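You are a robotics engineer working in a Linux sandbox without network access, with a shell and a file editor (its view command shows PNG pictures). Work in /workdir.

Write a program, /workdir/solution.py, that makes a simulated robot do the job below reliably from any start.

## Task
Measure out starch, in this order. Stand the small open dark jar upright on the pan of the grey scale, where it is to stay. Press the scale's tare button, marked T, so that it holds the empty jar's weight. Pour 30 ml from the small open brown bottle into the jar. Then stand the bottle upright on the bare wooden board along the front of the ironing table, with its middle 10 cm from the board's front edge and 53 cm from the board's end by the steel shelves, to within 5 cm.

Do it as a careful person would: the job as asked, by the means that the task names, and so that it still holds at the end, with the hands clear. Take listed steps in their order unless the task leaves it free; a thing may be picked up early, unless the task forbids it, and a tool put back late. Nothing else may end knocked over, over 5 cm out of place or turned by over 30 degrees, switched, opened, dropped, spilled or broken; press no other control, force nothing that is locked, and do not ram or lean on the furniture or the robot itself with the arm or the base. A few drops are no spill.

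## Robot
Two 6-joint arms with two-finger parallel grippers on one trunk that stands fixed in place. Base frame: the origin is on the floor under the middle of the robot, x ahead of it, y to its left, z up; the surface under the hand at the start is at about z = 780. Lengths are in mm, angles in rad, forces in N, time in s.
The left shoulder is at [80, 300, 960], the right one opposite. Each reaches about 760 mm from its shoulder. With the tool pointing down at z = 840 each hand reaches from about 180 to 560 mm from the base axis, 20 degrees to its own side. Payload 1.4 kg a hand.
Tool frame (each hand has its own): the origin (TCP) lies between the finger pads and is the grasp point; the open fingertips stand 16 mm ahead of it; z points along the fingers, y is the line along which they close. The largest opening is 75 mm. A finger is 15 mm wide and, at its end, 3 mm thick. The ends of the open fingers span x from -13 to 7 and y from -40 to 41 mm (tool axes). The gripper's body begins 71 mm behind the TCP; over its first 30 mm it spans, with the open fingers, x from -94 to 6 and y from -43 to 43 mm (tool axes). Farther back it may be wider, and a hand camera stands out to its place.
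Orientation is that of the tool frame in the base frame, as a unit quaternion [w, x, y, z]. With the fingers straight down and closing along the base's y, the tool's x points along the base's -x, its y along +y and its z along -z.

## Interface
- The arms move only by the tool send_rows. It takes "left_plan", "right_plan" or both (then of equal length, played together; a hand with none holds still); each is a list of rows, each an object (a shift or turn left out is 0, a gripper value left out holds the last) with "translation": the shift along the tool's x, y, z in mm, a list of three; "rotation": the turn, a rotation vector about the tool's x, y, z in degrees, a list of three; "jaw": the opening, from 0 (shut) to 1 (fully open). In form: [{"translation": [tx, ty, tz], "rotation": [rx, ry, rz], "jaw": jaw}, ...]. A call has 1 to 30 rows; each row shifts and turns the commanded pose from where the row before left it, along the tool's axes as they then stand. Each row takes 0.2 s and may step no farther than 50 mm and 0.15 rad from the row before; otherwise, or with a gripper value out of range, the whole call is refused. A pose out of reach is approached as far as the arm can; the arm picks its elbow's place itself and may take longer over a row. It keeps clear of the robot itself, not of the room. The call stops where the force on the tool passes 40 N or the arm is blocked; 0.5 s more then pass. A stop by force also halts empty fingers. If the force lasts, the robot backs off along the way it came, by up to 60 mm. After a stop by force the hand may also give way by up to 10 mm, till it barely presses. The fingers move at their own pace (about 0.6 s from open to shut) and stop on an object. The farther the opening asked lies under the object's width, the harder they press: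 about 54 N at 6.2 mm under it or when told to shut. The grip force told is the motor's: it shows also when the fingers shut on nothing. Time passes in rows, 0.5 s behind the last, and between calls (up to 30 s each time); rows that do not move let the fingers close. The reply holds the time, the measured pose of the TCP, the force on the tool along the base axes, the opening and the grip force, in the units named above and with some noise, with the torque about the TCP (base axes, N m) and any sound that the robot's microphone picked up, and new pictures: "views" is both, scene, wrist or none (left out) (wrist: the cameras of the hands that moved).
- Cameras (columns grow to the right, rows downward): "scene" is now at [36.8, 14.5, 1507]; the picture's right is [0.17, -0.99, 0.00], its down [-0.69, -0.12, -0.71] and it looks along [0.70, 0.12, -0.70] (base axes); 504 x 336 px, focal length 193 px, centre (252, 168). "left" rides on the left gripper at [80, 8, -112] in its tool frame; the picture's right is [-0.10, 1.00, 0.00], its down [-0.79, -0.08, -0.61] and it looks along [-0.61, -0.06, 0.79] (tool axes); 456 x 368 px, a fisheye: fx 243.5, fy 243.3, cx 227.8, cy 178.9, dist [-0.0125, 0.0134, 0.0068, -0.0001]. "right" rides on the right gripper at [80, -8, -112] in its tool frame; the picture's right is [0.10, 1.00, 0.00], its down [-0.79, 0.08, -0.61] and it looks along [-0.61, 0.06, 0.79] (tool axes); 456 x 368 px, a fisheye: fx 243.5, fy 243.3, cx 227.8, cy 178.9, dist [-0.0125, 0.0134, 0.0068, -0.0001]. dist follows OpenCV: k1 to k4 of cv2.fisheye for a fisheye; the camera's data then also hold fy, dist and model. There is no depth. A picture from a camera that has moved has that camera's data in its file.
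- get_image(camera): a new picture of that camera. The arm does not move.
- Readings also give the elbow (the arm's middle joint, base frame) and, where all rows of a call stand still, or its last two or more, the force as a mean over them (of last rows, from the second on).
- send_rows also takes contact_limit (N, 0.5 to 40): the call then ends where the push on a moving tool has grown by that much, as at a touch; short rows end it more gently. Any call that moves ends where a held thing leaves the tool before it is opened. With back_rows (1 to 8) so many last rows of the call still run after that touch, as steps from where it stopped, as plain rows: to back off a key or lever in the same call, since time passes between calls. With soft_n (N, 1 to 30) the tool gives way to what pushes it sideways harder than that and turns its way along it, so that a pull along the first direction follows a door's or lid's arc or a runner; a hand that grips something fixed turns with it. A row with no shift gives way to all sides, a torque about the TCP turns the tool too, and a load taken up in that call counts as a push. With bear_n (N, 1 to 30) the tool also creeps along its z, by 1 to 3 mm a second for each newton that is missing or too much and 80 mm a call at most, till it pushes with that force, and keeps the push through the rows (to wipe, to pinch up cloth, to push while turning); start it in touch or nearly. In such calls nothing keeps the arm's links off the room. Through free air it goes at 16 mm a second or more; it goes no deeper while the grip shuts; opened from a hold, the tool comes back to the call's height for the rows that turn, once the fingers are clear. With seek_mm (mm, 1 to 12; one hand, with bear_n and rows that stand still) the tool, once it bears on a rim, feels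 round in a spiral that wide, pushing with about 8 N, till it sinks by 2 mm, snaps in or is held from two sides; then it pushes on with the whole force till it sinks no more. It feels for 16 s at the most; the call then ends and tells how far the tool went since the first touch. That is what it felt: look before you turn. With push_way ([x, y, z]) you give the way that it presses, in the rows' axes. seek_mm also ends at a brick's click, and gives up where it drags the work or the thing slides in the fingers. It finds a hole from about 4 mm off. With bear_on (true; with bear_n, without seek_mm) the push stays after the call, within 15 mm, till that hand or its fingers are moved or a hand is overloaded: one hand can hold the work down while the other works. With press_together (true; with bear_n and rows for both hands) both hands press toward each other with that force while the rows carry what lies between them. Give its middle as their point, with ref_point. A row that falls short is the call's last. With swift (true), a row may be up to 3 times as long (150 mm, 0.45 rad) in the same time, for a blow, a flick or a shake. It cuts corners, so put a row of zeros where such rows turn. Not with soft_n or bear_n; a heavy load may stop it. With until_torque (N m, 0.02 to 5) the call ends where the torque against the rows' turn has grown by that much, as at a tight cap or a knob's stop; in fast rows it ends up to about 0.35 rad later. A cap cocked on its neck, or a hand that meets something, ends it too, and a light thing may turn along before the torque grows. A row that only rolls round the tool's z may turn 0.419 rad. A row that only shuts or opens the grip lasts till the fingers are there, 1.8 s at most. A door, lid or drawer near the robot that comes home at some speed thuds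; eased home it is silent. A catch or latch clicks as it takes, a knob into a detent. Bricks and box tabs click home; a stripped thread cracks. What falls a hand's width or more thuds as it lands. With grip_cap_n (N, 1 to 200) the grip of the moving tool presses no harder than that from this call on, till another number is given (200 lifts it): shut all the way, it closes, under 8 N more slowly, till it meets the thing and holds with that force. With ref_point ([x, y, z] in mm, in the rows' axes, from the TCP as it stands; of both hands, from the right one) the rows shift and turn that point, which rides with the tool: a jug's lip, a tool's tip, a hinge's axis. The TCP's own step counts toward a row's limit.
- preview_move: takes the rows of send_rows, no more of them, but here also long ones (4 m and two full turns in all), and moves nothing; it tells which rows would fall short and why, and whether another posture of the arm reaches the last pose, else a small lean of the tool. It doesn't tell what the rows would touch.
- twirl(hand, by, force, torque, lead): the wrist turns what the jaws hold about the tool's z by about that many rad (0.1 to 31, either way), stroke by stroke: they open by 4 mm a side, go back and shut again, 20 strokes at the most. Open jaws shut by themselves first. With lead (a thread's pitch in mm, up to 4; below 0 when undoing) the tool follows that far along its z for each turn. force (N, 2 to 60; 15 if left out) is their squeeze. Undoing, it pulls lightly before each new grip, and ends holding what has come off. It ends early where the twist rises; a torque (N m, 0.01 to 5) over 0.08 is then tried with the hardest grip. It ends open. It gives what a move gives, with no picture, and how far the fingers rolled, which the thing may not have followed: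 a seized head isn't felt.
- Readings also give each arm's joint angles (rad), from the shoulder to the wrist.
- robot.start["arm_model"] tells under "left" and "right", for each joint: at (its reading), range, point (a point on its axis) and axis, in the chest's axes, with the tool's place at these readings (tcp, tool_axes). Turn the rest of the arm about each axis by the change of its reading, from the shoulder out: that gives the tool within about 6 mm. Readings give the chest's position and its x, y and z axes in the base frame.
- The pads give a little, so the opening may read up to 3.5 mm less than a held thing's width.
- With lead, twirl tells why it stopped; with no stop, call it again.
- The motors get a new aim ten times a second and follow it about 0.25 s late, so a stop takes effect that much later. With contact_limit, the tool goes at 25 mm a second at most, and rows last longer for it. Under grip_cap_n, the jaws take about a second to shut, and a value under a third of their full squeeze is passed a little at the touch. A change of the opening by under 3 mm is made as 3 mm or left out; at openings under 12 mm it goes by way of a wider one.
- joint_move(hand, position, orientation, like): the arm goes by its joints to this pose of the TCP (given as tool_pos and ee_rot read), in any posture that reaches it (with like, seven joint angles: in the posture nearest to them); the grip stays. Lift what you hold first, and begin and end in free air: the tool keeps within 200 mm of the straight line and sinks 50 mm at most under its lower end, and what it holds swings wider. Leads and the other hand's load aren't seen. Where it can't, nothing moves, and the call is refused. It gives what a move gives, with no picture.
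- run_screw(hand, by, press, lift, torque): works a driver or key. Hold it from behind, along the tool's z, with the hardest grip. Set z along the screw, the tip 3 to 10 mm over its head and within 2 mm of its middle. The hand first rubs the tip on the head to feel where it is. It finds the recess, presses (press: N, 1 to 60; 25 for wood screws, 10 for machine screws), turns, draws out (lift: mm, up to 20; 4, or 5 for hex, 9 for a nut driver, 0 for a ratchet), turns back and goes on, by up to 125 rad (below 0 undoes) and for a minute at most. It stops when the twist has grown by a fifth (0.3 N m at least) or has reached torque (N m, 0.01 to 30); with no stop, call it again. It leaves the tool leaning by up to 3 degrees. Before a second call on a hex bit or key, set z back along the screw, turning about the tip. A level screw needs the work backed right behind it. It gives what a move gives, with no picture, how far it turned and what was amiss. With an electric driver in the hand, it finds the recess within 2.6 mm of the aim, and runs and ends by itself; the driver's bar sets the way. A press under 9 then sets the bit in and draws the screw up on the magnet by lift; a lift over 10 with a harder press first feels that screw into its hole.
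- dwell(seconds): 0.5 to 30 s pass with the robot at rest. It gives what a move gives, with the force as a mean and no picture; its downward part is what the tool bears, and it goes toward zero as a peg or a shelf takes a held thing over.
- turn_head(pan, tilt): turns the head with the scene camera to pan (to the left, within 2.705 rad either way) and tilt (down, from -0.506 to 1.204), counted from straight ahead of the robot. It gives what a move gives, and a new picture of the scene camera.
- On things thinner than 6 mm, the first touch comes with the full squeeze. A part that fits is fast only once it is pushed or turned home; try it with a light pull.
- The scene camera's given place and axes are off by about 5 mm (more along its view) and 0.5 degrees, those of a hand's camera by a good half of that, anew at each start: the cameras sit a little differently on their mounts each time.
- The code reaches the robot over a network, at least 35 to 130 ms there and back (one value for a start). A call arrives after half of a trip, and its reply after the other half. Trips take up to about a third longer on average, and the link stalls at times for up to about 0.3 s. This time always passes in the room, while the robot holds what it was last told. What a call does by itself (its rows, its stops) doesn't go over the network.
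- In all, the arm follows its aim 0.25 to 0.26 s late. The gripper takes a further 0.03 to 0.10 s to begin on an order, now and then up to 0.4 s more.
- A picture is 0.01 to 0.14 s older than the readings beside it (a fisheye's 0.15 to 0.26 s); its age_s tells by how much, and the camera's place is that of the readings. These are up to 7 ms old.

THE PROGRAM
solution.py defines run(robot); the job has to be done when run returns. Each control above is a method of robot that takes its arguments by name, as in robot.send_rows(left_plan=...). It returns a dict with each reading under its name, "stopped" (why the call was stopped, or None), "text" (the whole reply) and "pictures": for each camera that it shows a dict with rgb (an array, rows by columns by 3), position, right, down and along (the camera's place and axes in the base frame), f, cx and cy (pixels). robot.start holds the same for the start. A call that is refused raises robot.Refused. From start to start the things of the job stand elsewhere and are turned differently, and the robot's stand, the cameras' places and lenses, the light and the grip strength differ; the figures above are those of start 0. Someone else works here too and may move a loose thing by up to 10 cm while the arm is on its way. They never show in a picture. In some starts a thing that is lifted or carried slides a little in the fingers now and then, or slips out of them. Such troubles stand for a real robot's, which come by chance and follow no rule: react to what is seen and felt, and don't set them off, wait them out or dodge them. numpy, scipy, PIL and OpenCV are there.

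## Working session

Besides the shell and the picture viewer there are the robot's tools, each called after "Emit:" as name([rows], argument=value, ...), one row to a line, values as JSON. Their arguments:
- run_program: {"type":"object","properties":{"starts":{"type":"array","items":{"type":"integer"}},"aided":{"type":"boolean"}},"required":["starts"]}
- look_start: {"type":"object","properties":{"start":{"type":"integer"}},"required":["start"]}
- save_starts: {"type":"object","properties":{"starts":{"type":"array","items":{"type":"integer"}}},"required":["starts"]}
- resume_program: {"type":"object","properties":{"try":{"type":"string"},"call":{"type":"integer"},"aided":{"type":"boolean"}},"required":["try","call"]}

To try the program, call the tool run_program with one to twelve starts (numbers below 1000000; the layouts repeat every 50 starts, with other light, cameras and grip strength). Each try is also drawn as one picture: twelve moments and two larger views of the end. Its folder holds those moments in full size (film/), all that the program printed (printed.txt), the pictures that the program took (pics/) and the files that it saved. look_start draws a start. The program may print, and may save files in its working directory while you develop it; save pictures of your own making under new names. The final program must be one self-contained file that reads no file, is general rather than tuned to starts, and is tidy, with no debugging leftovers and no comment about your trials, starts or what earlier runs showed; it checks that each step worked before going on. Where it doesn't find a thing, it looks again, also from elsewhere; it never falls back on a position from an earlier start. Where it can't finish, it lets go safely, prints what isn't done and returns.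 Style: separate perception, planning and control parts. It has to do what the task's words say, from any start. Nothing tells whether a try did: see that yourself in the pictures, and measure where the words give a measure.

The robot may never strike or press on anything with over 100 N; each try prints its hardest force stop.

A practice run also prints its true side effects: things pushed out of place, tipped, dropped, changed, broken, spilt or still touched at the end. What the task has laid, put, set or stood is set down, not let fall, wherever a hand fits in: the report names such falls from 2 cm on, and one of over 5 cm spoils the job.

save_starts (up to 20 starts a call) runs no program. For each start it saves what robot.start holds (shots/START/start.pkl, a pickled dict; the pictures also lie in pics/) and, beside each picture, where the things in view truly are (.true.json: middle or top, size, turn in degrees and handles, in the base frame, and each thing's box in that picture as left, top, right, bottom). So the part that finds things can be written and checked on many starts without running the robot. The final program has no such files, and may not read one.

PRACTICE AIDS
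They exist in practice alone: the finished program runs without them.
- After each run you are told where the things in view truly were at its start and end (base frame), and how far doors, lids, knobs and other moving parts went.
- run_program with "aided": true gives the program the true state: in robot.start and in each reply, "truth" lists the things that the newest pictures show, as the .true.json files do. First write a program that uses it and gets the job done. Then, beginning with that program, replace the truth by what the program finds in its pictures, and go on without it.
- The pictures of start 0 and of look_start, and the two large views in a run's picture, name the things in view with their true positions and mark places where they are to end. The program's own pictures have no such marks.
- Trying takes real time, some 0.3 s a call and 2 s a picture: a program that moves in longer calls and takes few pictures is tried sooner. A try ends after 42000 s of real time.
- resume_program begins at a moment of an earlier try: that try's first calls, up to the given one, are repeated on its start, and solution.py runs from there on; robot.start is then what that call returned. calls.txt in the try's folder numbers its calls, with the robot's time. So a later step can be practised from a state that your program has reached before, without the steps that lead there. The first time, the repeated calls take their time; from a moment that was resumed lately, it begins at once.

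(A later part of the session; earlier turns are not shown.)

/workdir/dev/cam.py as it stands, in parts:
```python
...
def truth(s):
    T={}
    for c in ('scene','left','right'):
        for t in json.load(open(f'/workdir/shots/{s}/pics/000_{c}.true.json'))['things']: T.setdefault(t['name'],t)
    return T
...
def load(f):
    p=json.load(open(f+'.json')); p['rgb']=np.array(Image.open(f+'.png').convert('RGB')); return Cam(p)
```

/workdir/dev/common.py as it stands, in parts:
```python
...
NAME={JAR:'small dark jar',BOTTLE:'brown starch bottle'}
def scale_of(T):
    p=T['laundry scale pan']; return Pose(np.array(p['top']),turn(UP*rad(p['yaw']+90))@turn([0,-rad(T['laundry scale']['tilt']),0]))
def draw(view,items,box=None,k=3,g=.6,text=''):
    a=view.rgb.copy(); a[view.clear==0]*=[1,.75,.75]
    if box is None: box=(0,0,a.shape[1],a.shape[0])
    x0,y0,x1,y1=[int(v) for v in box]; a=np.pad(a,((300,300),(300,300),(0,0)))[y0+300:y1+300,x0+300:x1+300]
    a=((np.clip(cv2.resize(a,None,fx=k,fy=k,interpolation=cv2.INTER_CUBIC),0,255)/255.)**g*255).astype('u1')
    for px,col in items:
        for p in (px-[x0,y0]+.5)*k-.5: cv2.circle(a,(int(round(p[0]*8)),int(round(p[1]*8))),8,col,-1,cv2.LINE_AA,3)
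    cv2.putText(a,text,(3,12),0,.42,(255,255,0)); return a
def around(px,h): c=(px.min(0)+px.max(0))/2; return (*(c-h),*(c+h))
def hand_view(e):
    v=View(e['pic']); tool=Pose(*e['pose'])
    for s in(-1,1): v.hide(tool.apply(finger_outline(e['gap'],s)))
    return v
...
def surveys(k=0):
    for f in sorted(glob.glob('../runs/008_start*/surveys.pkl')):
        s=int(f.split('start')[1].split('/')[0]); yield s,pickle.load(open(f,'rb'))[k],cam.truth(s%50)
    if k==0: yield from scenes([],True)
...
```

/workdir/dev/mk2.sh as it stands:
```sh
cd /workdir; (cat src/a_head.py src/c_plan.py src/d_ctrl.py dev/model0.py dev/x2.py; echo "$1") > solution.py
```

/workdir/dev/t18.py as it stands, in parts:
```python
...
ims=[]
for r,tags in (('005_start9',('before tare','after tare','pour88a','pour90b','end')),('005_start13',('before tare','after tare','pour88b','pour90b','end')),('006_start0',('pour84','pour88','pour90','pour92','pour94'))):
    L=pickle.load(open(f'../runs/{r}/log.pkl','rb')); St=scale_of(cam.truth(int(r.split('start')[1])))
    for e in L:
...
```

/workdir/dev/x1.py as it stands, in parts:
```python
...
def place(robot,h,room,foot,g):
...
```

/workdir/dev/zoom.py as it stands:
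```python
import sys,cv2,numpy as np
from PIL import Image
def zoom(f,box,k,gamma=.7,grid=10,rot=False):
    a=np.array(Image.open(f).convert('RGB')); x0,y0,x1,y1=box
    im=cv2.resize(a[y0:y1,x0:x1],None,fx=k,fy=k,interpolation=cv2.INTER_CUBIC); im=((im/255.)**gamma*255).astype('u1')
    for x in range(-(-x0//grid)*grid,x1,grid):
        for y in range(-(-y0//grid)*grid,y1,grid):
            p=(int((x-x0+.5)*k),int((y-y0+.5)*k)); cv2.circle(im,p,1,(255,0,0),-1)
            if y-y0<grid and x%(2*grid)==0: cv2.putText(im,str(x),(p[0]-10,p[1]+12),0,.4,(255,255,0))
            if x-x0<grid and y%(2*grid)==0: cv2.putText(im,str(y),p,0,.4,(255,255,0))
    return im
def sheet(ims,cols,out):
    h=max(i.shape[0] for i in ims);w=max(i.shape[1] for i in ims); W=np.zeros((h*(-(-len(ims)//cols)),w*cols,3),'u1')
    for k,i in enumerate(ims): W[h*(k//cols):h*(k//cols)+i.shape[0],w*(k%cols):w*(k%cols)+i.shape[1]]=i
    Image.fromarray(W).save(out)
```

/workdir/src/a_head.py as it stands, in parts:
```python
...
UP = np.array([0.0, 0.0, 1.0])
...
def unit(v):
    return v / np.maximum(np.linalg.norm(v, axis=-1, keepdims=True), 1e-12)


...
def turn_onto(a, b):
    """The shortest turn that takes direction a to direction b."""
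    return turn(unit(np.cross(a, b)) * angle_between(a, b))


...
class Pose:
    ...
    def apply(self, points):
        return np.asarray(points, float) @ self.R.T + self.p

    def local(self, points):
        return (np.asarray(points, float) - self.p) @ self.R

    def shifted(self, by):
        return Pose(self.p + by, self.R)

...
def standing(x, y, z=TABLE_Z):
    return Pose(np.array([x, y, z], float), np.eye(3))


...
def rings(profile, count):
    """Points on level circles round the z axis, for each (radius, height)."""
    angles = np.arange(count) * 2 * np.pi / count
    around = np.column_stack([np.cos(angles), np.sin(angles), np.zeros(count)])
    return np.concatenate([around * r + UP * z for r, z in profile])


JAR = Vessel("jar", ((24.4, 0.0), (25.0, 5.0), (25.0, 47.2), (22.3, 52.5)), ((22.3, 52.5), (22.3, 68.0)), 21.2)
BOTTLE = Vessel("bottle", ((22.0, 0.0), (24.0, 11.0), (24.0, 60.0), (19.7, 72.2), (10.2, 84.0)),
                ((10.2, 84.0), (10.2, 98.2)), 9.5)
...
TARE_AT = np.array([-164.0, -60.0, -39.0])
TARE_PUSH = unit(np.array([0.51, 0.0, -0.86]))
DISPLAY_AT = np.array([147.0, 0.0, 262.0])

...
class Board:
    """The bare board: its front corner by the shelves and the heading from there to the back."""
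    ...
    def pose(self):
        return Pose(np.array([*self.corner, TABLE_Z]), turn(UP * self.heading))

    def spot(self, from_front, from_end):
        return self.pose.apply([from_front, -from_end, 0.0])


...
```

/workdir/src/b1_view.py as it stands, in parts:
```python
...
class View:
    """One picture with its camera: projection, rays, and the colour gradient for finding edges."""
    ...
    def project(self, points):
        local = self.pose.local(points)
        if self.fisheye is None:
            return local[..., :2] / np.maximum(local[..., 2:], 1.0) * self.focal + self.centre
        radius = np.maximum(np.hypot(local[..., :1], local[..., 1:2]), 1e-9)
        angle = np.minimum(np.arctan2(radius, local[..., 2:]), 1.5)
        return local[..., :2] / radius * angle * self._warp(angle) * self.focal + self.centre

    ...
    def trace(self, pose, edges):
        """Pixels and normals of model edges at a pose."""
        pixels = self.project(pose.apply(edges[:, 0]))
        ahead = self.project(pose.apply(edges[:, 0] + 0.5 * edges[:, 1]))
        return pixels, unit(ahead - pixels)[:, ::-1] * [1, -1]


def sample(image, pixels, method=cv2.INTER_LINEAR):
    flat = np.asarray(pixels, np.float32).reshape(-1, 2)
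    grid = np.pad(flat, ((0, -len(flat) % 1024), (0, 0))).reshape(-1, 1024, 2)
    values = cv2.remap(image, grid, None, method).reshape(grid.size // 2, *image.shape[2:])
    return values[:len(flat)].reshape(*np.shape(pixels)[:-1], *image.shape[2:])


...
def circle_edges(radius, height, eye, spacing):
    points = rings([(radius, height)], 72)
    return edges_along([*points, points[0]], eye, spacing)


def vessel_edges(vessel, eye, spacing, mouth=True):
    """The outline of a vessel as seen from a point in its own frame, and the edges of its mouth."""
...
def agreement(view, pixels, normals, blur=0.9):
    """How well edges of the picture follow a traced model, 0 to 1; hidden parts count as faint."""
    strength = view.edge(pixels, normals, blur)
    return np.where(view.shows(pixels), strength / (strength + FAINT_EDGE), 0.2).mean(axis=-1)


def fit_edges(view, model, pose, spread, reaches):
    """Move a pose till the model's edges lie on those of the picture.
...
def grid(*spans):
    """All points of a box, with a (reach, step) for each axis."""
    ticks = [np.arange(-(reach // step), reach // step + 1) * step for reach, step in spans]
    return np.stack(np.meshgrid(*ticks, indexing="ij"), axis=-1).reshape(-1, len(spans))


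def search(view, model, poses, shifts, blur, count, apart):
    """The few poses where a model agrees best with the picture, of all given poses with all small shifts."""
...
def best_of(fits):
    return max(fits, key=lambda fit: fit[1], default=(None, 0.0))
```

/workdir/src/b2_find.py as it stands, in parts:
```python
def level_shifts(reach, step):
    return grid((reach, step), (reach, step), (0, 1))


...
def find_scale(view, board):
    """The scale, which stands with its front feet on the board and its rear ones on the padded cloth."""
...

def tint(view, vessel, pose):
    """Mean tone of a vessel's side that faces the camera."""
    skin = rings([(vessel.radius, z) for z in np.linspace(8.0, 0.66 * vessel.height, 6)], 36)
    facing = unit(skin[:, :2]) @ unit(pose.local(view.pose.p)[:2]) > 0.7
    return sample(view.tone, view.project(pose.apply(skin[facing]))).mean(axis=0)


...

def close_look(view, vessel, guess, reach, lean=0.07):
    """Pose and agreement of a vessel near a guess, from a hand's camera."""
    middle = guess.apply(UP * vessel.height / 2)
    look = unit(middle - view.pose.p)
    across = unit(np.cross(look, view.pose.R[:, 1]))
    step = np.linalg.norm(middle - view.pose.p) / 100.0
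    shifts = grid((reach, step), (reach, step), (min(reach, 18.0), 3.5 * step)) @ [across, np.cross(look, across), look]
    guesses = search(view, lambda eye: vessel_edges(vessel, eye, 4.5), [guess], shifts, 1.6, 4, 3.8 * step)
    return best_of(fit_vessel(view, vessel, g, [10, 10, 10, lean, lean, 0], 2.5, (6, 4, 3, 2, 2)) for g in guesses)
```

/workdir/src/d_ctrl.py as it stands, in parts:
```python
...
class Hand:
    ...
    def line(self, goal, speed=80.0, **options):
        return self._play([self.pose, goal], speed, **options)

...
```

View /workdir/v/a.png

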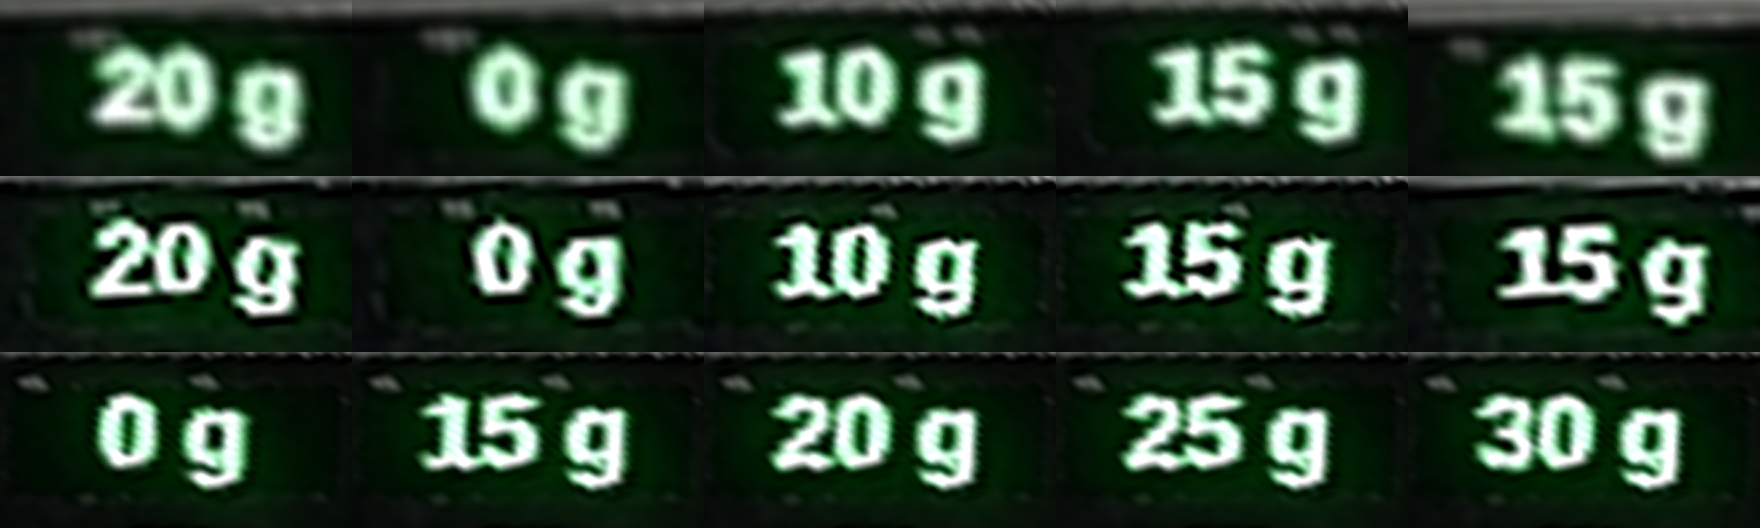

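```bash
cd /workdir; python3 - <<'E'
s=open('src/b2_find.py').read()
a=s.index('def tint('); b=s.index('def close_look')
s=s[:a]+'''# How much redder and bluer than the board's wood each vessel looks, in tone against green.
TINTS = {JAR: (-0.04, 0.17), BOTTLE: (0.08, -0.05)}


def far_outlines(view, vessel, cells, count):
    """Poses and agreements of the places, on cells 100 mm wide, that look most like a vessel's outline."""
    def model(eye):
        return vessel_edges(vessel, eye, 5.0, mouth=False)

    guesses = search(view, model, cells, level_shifts(48, 4) @ cells[0].R.T, 0.9, count, 25.0)
    return [(pose, float(agreement(view, *view.trace(pose, model(pose.local(view.pose.p)))))) for pose in guesses]


def find_on_table(view, vessel, board):
    """A vessel standing on or just behind the board, by its outline and its colour."""
    wood = np.median(sample(view.tone, view.project(board.spot(110, 550) + grid((80, 10), (350, 10), (0, 1)))), axis=0)
    skin = rings([(vessel.radius, z) for z in np.linspace(8.0, 0.66 * vessel.height, 6)], 36)

    def merit(pose, score):
        facing = unit(skin[:, :2]) @ unit(pose.local(view.pose.p)[:2]) > 0.7
        red, green, blue = sample(view.tone, view.project(pose.apply(skin[facing]))).mean(axis=0) - wood
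        off_colour = np.hypot(*np.subtract((red - green, blue - green), TINTS[vessel]))
        return score - 2.0 * max(off_colour - 0.06, 0.0) - 0.5 * max(green + 0.25, 0.0)

    cells = [standing(*board.spot(x, y)) for x in range(50, 400, 100) for y in range(90, 1000, 100)]
    return best_of((pose, merit(pose, score)) for pose, score in far_outlines(view, vessel, cells, 24))


def find_on_pan(view, vessel, scale):
    cells = [scale @ standing(x, y, 0.0) for x in (-48.0, 48.0) for y in (-96.0, 0.0, 96.0)]
    return best_of(far_outlines(view, vessel, cells, 1))


'''+s[b:]+'''def find_button(view, scale):
    """The tare button, a dark disc on the scale's sloping front; the pose's z points into the scale."""
    def model(eye):
        return circle_edges(TARE_RADIUS, 0.0, eye, 1.0)

    guess = scale @ Pose(TARE_AT, turn_onto(UP, TARE_PUSH))
    shifts = grid((45, 1.2), (45, 1.2), (15, 15)) @ guess.R.T
    fits = [fit_edges(view, model, pose, [5, 5, 12, 0, 0, 0], (3, 2, 2)) for pose in search(view, model, [guess], shifts, 1.2, 3, 10.0)]

    def shade(pose, radius):
        return np.median(sample(view.tone, view.project(pose.apply(rings([(radius, 0.0)], 24)))))

    return best_of(fit for fit in fits if shade(fit[0], 0.8 * TARE_RADIUS) < shade(fit[0], 1.7 * TARE_RADIUS) - 0.2)


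# The display's characters as strokes, in mm from the left end of the base line.
STROKES = {
    "0": "9 20.3 5.5 18.5 3.8 13.5 3.8 8.5 5.5 3.5 9 1.7 12.8 3.5 14.5 8.5 14.5 13.5 12.8 18.5 9 20.3",
    "1": "4 16 9.8 20 9.8 1.8 4 1.8 15.5 1.8",
    "2": "3.5 16.5 5 19 9 20.3 13 19 14.3 15.5 12.5 12 5 5.5 3.3 1.9 15 1.9",
    "3": "3.5 17 5 19.3 9 20.3 13 19.2 14 16 12.5 12.8 8.5 11.2 12.8 10 14.6 6.3 13 2.8 9 1.6 5 2.6 3.2 5",
    "4": "12.5 1.9 12.5 20 2.5 6.3 16 6.3",
    "5": "14 20.1 4.8 20.1 4 11.5 9.5 13 13.5 11.3 14.7 7.2 13 3 9 1.6 5 2.6 3.3 4.5",
    "6": "14 18 10 20.3 5.5 18.5 3.6 11 5 3.5 9.5 1.6 13.3 3 14.7 7.2 13.3 11.3 9.5 12.8 4.5 10",
    "g": "15.3 13 9 15.5 5 13.8 3.6 8.7 5 3.6 9 2 15.3 4.5 15.3 15.5 15.3 0 13.5 -4 9.5 -5.2 5 -3.8",
}
ADVANCE = {" ": 8.0, "g": 20.0}
DIGIT_ADVANCE, STROKE_WIDTH = 17.8, 4.6
DISPLAY_STEP = 5


def lettering(text):
    """A line of the display at one pixel a millimetre, blurred as the camera sees it."""
    fine = 8
    advances = [ADVANCE.get(character, DIGIT_ADVANCE) for character in text]
    image = np.zeros((34 * fine, 84 * fine), np.float32)
    for character, left in zip(text, 42.0 - sum(advances) / 2 + np.cumsum([0.0, *advances])):
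        if character in STROKES:
            stroke = np.array(STROKES[character].split(), float).reshape(-1, 2) * [1, -1] + [left, 24.5]
            cv2.polylines(image, [np.round(stroke * fine).astype(np.int32)], False, 1.0, round(STROKE_WIDTH * fine))
    return cv2.GaussianBlur(cv2.resize(image, (84, 34), interpolation=cv2.INTER_AREA), (0, 0), 1.1)


class Display:
    """Reads the scale's display in pictures that are all taken from one place."""

    def __init__(self, view, scale):
        guess = search(view, scale_edges, [scale], level_shifts(24, 4), 1.5, 1, 1.0)[0]
        scale = fit_edges(view, scale_edges, guess, [20, 20, 1.5, 0.003, 0.01, 0.05], (4, 3, 2, 2))[0]
        down, right = np.mgrid[-34:22, -56:57]
        face = DISPLAY_AT - right[..., None] * np.array([0.0, 1.0, 0.0]) - down[..., None] * DISPLAY_UP
        self.pixels = view.project(scale.apply(face))
        self.lines = {grams: lettering(f"{grams} g") for grams in range(0, 70, DISPLAY_STEP)}

    def matches(self, picture):
        face = sample(np.asarray(picture["rgb"])[..., 0].astype(np.float32), self.pixels, cv2.INTER_CUBIC)
        return {grams: cv2.matchTemplate(face, line, cv2.TM_CCOEFF_NORMED).max() for grams, line in self.lines.items()}

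    def read(self, picture):
        """The grams shown, or None where the display cannot be made out."""
        grams, score = best_of(self.matches(picture).items())
        return grams if score > 0.75 else None


'''
open('src/b2_find.py','w').write(s)
s=open('src/a_head.py').read()
s=s.replace("DISPLAY_AT = np.array([147.0, 0.0, 262.0])","TARE_RADIUS = 7.0\nDISPLAY_AT = np.array([147.0, 0.0, 262.0])\nDISPLAY_UP = unit(np.array([0.11, 0.0, 1.0]))")
open('src/a_head.py','w').write(s)
E
cd dev; cat > t19.py <<'E'
from common import *
for k in(0,1):
  out=[]
  for s,p,T in surveys(k):
    v=View(p); c=T['bare front board']['top']; B=Board(np.array([c[0]-140,c[1]+630.]),0.)
    for V in(JAR,BOTTLE):
        P,a=find_on_table(v,V,B); out.append('%d%s %.0f %.2f'%(s,V.name[0],np.hypot(*(P.p-T[NAME[V]]['centre'])[:2]),a))
  print(' | '.join(out))
for s in(0,9,13,17):
    L=pickle.load(open(f'../runs/005_start{s}/log.pkl','rb')); St=scale_of(cam.truth(s))
    for e in L:
        if e['tag'] in('tare70','tare70shut','tare20'):
            v=hand_view(e); t=time.time(); P,a=find_button(v,St.shifted(np.array([15,-12,0])))
            d=P.p-e['truth']['laundry scale tare button']['handles'][0]
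            print(s,e['tag'],'%.2f'%a,d,'along ray %.1f'%(d@unit(P.p-v.pose.p)),'tool',Pose(*e['pose']).local(P.p),'%.1fs'%(time.time()-t))
        if e['tag'] in('after tare','end','survey'):
            v=View(e['pic']); P,a=find_on_pan(v,JAR,find_scale(v,Board(np.array([270,650.]),0))[0]); print(s,e['tag'],'%.2f'%a,P.apply(UP*34)-e['truth'][NAME[JAR]]['centre'])
E
python3 t19.py; cat > t20.py <<'E'
from common import *
rows=[]
for r in ['005_start0','005_start9','005_start13','005_start17','006_start0','007_start0']:
    L=pickle.load(open(f'../runs/{r}/log.pkl','rb')); St=scale_of(cam.truth(int(r.split('start')[1]))); out=[]; last=None
    for e in L:
        if e['cam']!='scene' or (e['tag'][:4]=='pour' and e['tag'][4:6].isdigit() and 56<int(e['tag'][4:6])<85): continue
        if last is None or np.abs(np.subtract(e['pic']['along'],last)).max()>.01: D=Display(View(e['pic']),St); last=e['pic']['along']
        m=sorted(D.matches(e['pic']).items(),key=lambda kv:-kv[1]); out.append('%s:%d %.2f(%d -%.3f)'%(e['tag'].replace('pour',''),m[0][0],m[0][1],m[1][0],m[0][1]-m[1][1]))
    print(r,' '.join(out))
E
python3 t20.py
```

```text
51j 15 0.75 | 51b 14 0.49 | 52j 3 0.80 | 52b 3 0.55 | 53j 7 0.68 | 53b 10 0.54 | 54j 4 0.69 | 54b 4 0.54 | 56j 11 0.71 | 56b 8 0.54 | 58j 9 0.65 | 58b 6 0.67 | 60j 9 0.81 | 60b 12 0.64 | 62j 9 0.72 | 62b 11 0.64 | 72j 6 0.81 | 72b 4 0.75 | 73j 21 0.76 | 73b 11 0.50 | 75j 4 0.66 | 75b 4 0.45 | 78j 7 0.72 | 78b 6 0.56 | 0j 9 0.82 | 0b 7 0.54 | 9j 4 0.80 | 9b 12 0.53 | 13j 2 0.80 | 13b 6 0.52 | 17j 4 0.75 | 17b 2 0.54
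51j 14 0.70 | 51b 18 0.42 | 52j 3 0.79 | 52b 3 0.53 | 53j 11 0.70 | 53b 10 0.59 | 54j 4 0.75 | 54b 2 0.64 | 56j 10 0.70 | 56b 7 0.61 | 58j 8 0.75 | 58b 4 0.60 | 60j 8 0.81 | 60b 8 0.69 | 62j 12 0.73 | 62b 14 0.64 | 72j 6 0.81 | 72b 4 0.72 | 73j 13 0.79 | 73b 11 0.44 | 75j 6 0.66 | 75b 6 0.42 | 78j 10 0.72 | 78b 6 0.61
0 survey 0.38 [  98.5 -164.7  112.3]
0 tare70 0.52 [-13.9  -4.5   2.7] along ray -12.6 tool [10.8 -4.1 76.3] 0.2s
0 tare70shut 0.57 [ 24.3  -7.9 -24.9] along ray 34.7 tool [ -7.5  -4.3 121.1] 0.2s
0 tare20 0.60 [-27.7  -2.8  11.2] along ray -29.5 tool [16.1 -5.4 11.3] 0.2s
0 after tare 0.77 [15.6 -6.3  2.1]
0 end 0.93 [14.6 -6.   5.1]
9 survey 0.38 [ 83.7 -82.8 109.8]
9 tare70 0.57 [ 22.9   1.3 -19.1] along ray 29.7 tool [-11.4   2.5 114.9] 0.2s
9 tare70shut 0.59 [ 24.9   1.7 -20.4] along ray 32.1 tool [-12.1   2.3 117.6] 0.2s
9 tare20 0.55 [ 25.5   0.1 -19. ] along ray 31.4 tool [-8.8 -0.7 64.5] 0.2s
9 after tare 0.70 [ 4.7  3.9 -1.3]
9 end 0.90 [0.7 3.4 0.9]
13 survey 0.39 [ 200.  -451.9  119.6]
13 tare70 0.58 [18.6  0.8 -9.9] along ray 21.0 tool [ -7.    2.6 103.9] 0.2s
13 tare70shut 0.60 [ 29.7   0.5 -16.9] along ray 34.1 tool [-12.6   3.4 115.8] 0.2s
13 tare20 0.50 [-6.9 -0.   5.6] along ray -8.7 tool [ 3.3 -0.5 26.6] 0.2s
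13 after tare 0.58 [-1.9 -3.   0.1]
13 end 0.93 [-0.8 -5.6  2.1]
17 survey 0.36 [  92.9 -128.2  110.1]
17 tare70 0.68 [-24.1  -1.3   9.4] along ray -24.9 tool [14.8 -4.7 65.6] 0.2s
17 tare70shut 0.68 [-24.9  -1.9   9.8] along ray -25.8 tool [13.7 -4.9 65. ] 0.2s
17 tare20 0.64 [-26.3  -0.5   8. ] along ray -26.7 tool [16.6 -4.2 14.5] 0.2s
17 after tare 0.57 [5.  0.1 1. ]
17 end 0.91 [0.7 1.4 2.4]
005_start0 survey:0 0.94(5 -0.047) before tare:20 0.93(30 -0.039) after tare:0 0.94(5 -0.046) staged:0 0.94(5 -0.047) 55:0 0.94(5 -0.046) 85a:0 0.95(5 -0.054) 85b:0 0.95(5 -0.054) 86a:0 0.95(5 -0.054) 86b:10 0.94(20 -0.045) 87a:10 0.94(20 -0.045) 87b:10 0.94(20 -0.045) 88a:10 0.94(20 -0.045) 88b:15 0.92(25 -0.046) 89a:15 0.92(25 -0.046) 89b:15 0.92(25 -0.046) 90a:15 0.92(25 -0.046) 90b:20 0.94(30 -0.038) ed:20 0.94(30 -0.038) end:20 0.93(30 -0.042)
005_start9 survey:0 0.92(5 -0.033) before tare:20 0.91(30 -0.022) after tare:0 0.92(5 -0.035) staged:0 0.92(5 -0.036) 55:0 0.92(5 -0.035) 85a:0 0.94(5 -0.036) 85b:0 0.95(5 -0.037) 86a:0 0.94(5 -0.037) 86b:0 0.94(5 -0.037) 87a:0 0.94(5 -0.037) 87b:10 0.94(20 -0.033) 88a:10 0.94(20 -0.033) 88b:10 0.94(20 -0.032) 89a:10 0.94(20 -0.032) 89b:15 0.93(25 -0.031) 90a:15 0.93(25 -0.031) 90b:15 0.94(25 -0.032) ed:15 0.93(25 -0.031) end:15 0.91(25 -0.017)
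005_start13 survey:0 0.95(5 -0.068) before tare:20 0.93(25 -0.047) after tare:0 0.95(5 -0.067) staged:0 0.95(5 -0.067) 55:0 0.95(5 -0.068) 85a:0 0.94(5 -0.058) 85b:0 0.94(5 -0.060) 86a:0 0.94(5 -0.059) 86b:0 0.94(5 -0.059) 87a:0 0.94(5 -0.059) 87b:0 0.94(5 -0.059) 88a:0 0.94(5 -0.060) 88b:10 0.93(20 -0.046) 89a:10 0.93(20 -0.045) 89b:10 0.94(20 -0.046) 90a:10 0.93(20 -0.046) 90b:15 0.92(25 -0.039) ed:15 0.92(25 -0.039) end:15 0.91(25 -0.041)
005_start17 survey:0 0.95(5 -0.057) before tare:20 0.95(25 -0.040) after tare:0 0.95(5 -0.059) staged:0 0.95(5 -0.057) 55:0 0.95(5 -0.058) 85a:0 0.96(5 -0.053) 85b:0 0.96(5 -0.055) 86a:0 0.96(5 -0.055) 86b:0 0.96(5 -0.056) 87a:0 0.96(5 -0.056) 87b:10 0.95(20 -0.040) 88a:10 0.95(20 -0.040) 88b:10 0.95(20 -0.040) 89a:10 0.95(20 -0.040) 89b:15 0.94(25 -0.037) 90a:15 0.94(25 -0.036) 90b:15 0.94(25 -0.036) ed:15 0.94(25 -0.036) end:15 0.94(25 -0.035)
006_start0 first:0 0.93(5 -0.041) 86:10 0.94(15 -0.045) 88:15 0.92(25 -0.049) 90:20 0.94(30 -0.040) 92:25 0.94(35 -0.040) 94:30 0.95(20 -0.040) ed:30 0.95(20 -0.041)
007_start0 first:0 0.93(5 -0.045) 88:0 0.95(5 -0.055) 91:15 0.92(25 -0.038) 93:20 0.95(30 -0.042) 93.01:25 0.94(35 -0.041) 93.02:30 0.95(50 -0.045) ed:30 0.95(50 -0.045)
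```

```bash
cd /workdir/dev; cat > t21.py <<'E'
from common import *
ims=[]
for s in(0,9,13,17):
    L=pickle.load(open(f'../runs/005_start{s}/log.pkl','rb')); St=scale_of(cam.truth(s))
    for e in L:
        if e['tag'] in('tare70','tare20'):
            v=hand_view(e); P,a=find_button(v,St); px=v.trace(P,circle_edges(TARE_RADIUS,0,P.local(v.pose.p),3))[0]
            ims.append(draw(v,[(px,(0,255,0))],around(px,20),6,1,text='%d %.0f'%(s,np.linalg.norm(v.pose.p-e['truth']['laundry scale tare button']['handles'][0]))))
sheet(ims,8,'../v/a.png')
E
python3 t21.py
```

```text
(no output)
```

View /workdir/v/a.png

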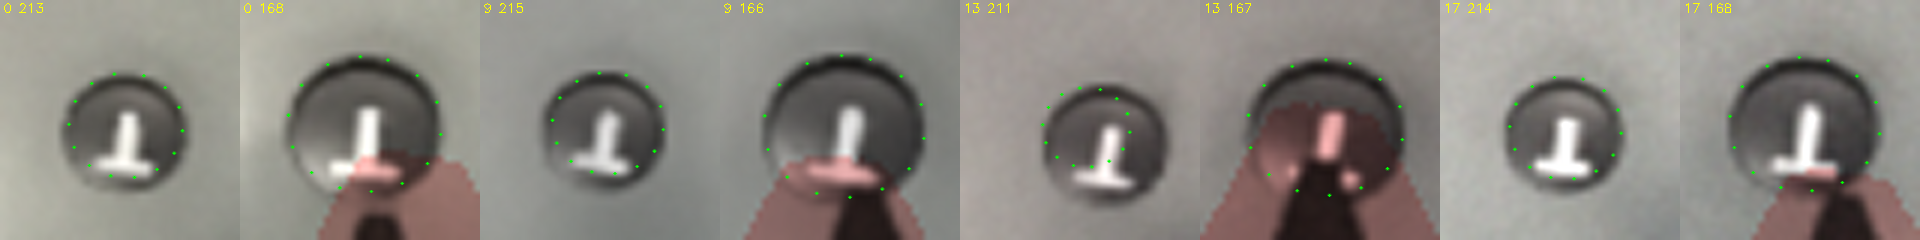

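```bash
cd /workdir; sed -i 's/^TARE_RADIUS = 7.0/TARE_RADIUS = 9.0/' src/a_head.py; cd dev; sed -i 's/^for k in(0,1):/for k in():/' t19.py; python3 t19.py | grep "tare[27]"
```

```text
0 tare70 0.76 [-9.1 -3.2  0.2] along ray -7.3 tool [ 8.4 -2.4 81. ] 0.3s
0 tare70shut 0.76 [-6.9 -3.   0.5] along ray -5.8 tool [ 4.8 -2.3 82.5] 0.2s
0 tare20 0.61 [-0.6 -4.6 -3.1] along ray 1.3 tool [ 1.5 -4.9 38.3] 0.2s
9 tare70 0.72 [-8.2  2.9  4.4] along ray -9.2 tool [ 1.   3.4 77.9] 0.2s
9 tare70shut 0.76 [-9.6  3.1  5.2] along ray -10.8 tool [ 2.   3.  76.9] 0.2s
9 tare20 0.62 [-7.5  1.8  1.1] along ray -7.1 tool [ 6.9  0.5 29.2] 0.2s
13 tare70 0.75 [-4.5  4.3  8.6] along ray -8.5 tool [ 2.   4.3 75.5] 0.2s
13 tare70shut 0.77 [-5.1  4.2  9.1] along ray -9.3 tool [ 1.9  4.1 74.7] 0.2s
13 tare20 0.57 [-0.9  0.8  4.1] along ray -2.6 tool [-0.8  0.9 31.1] 0.2s
17 tare70 0.79 [-4.1 -3.6 -3.3] along ray -1.1 tool [ 5.2 -4.7 87.3] 0.2s
17 tare70shut 0.79 [-4.5 -4.2 -3.1] along ray -1.5 tool [ 3.7 -4.8 87.2] 0.2s
17 tare20 0.64 [ 4.3 -3.2 -9.2] along ray 8.5 tool [ 0.4 -3.3 45.8] 0.2s
```

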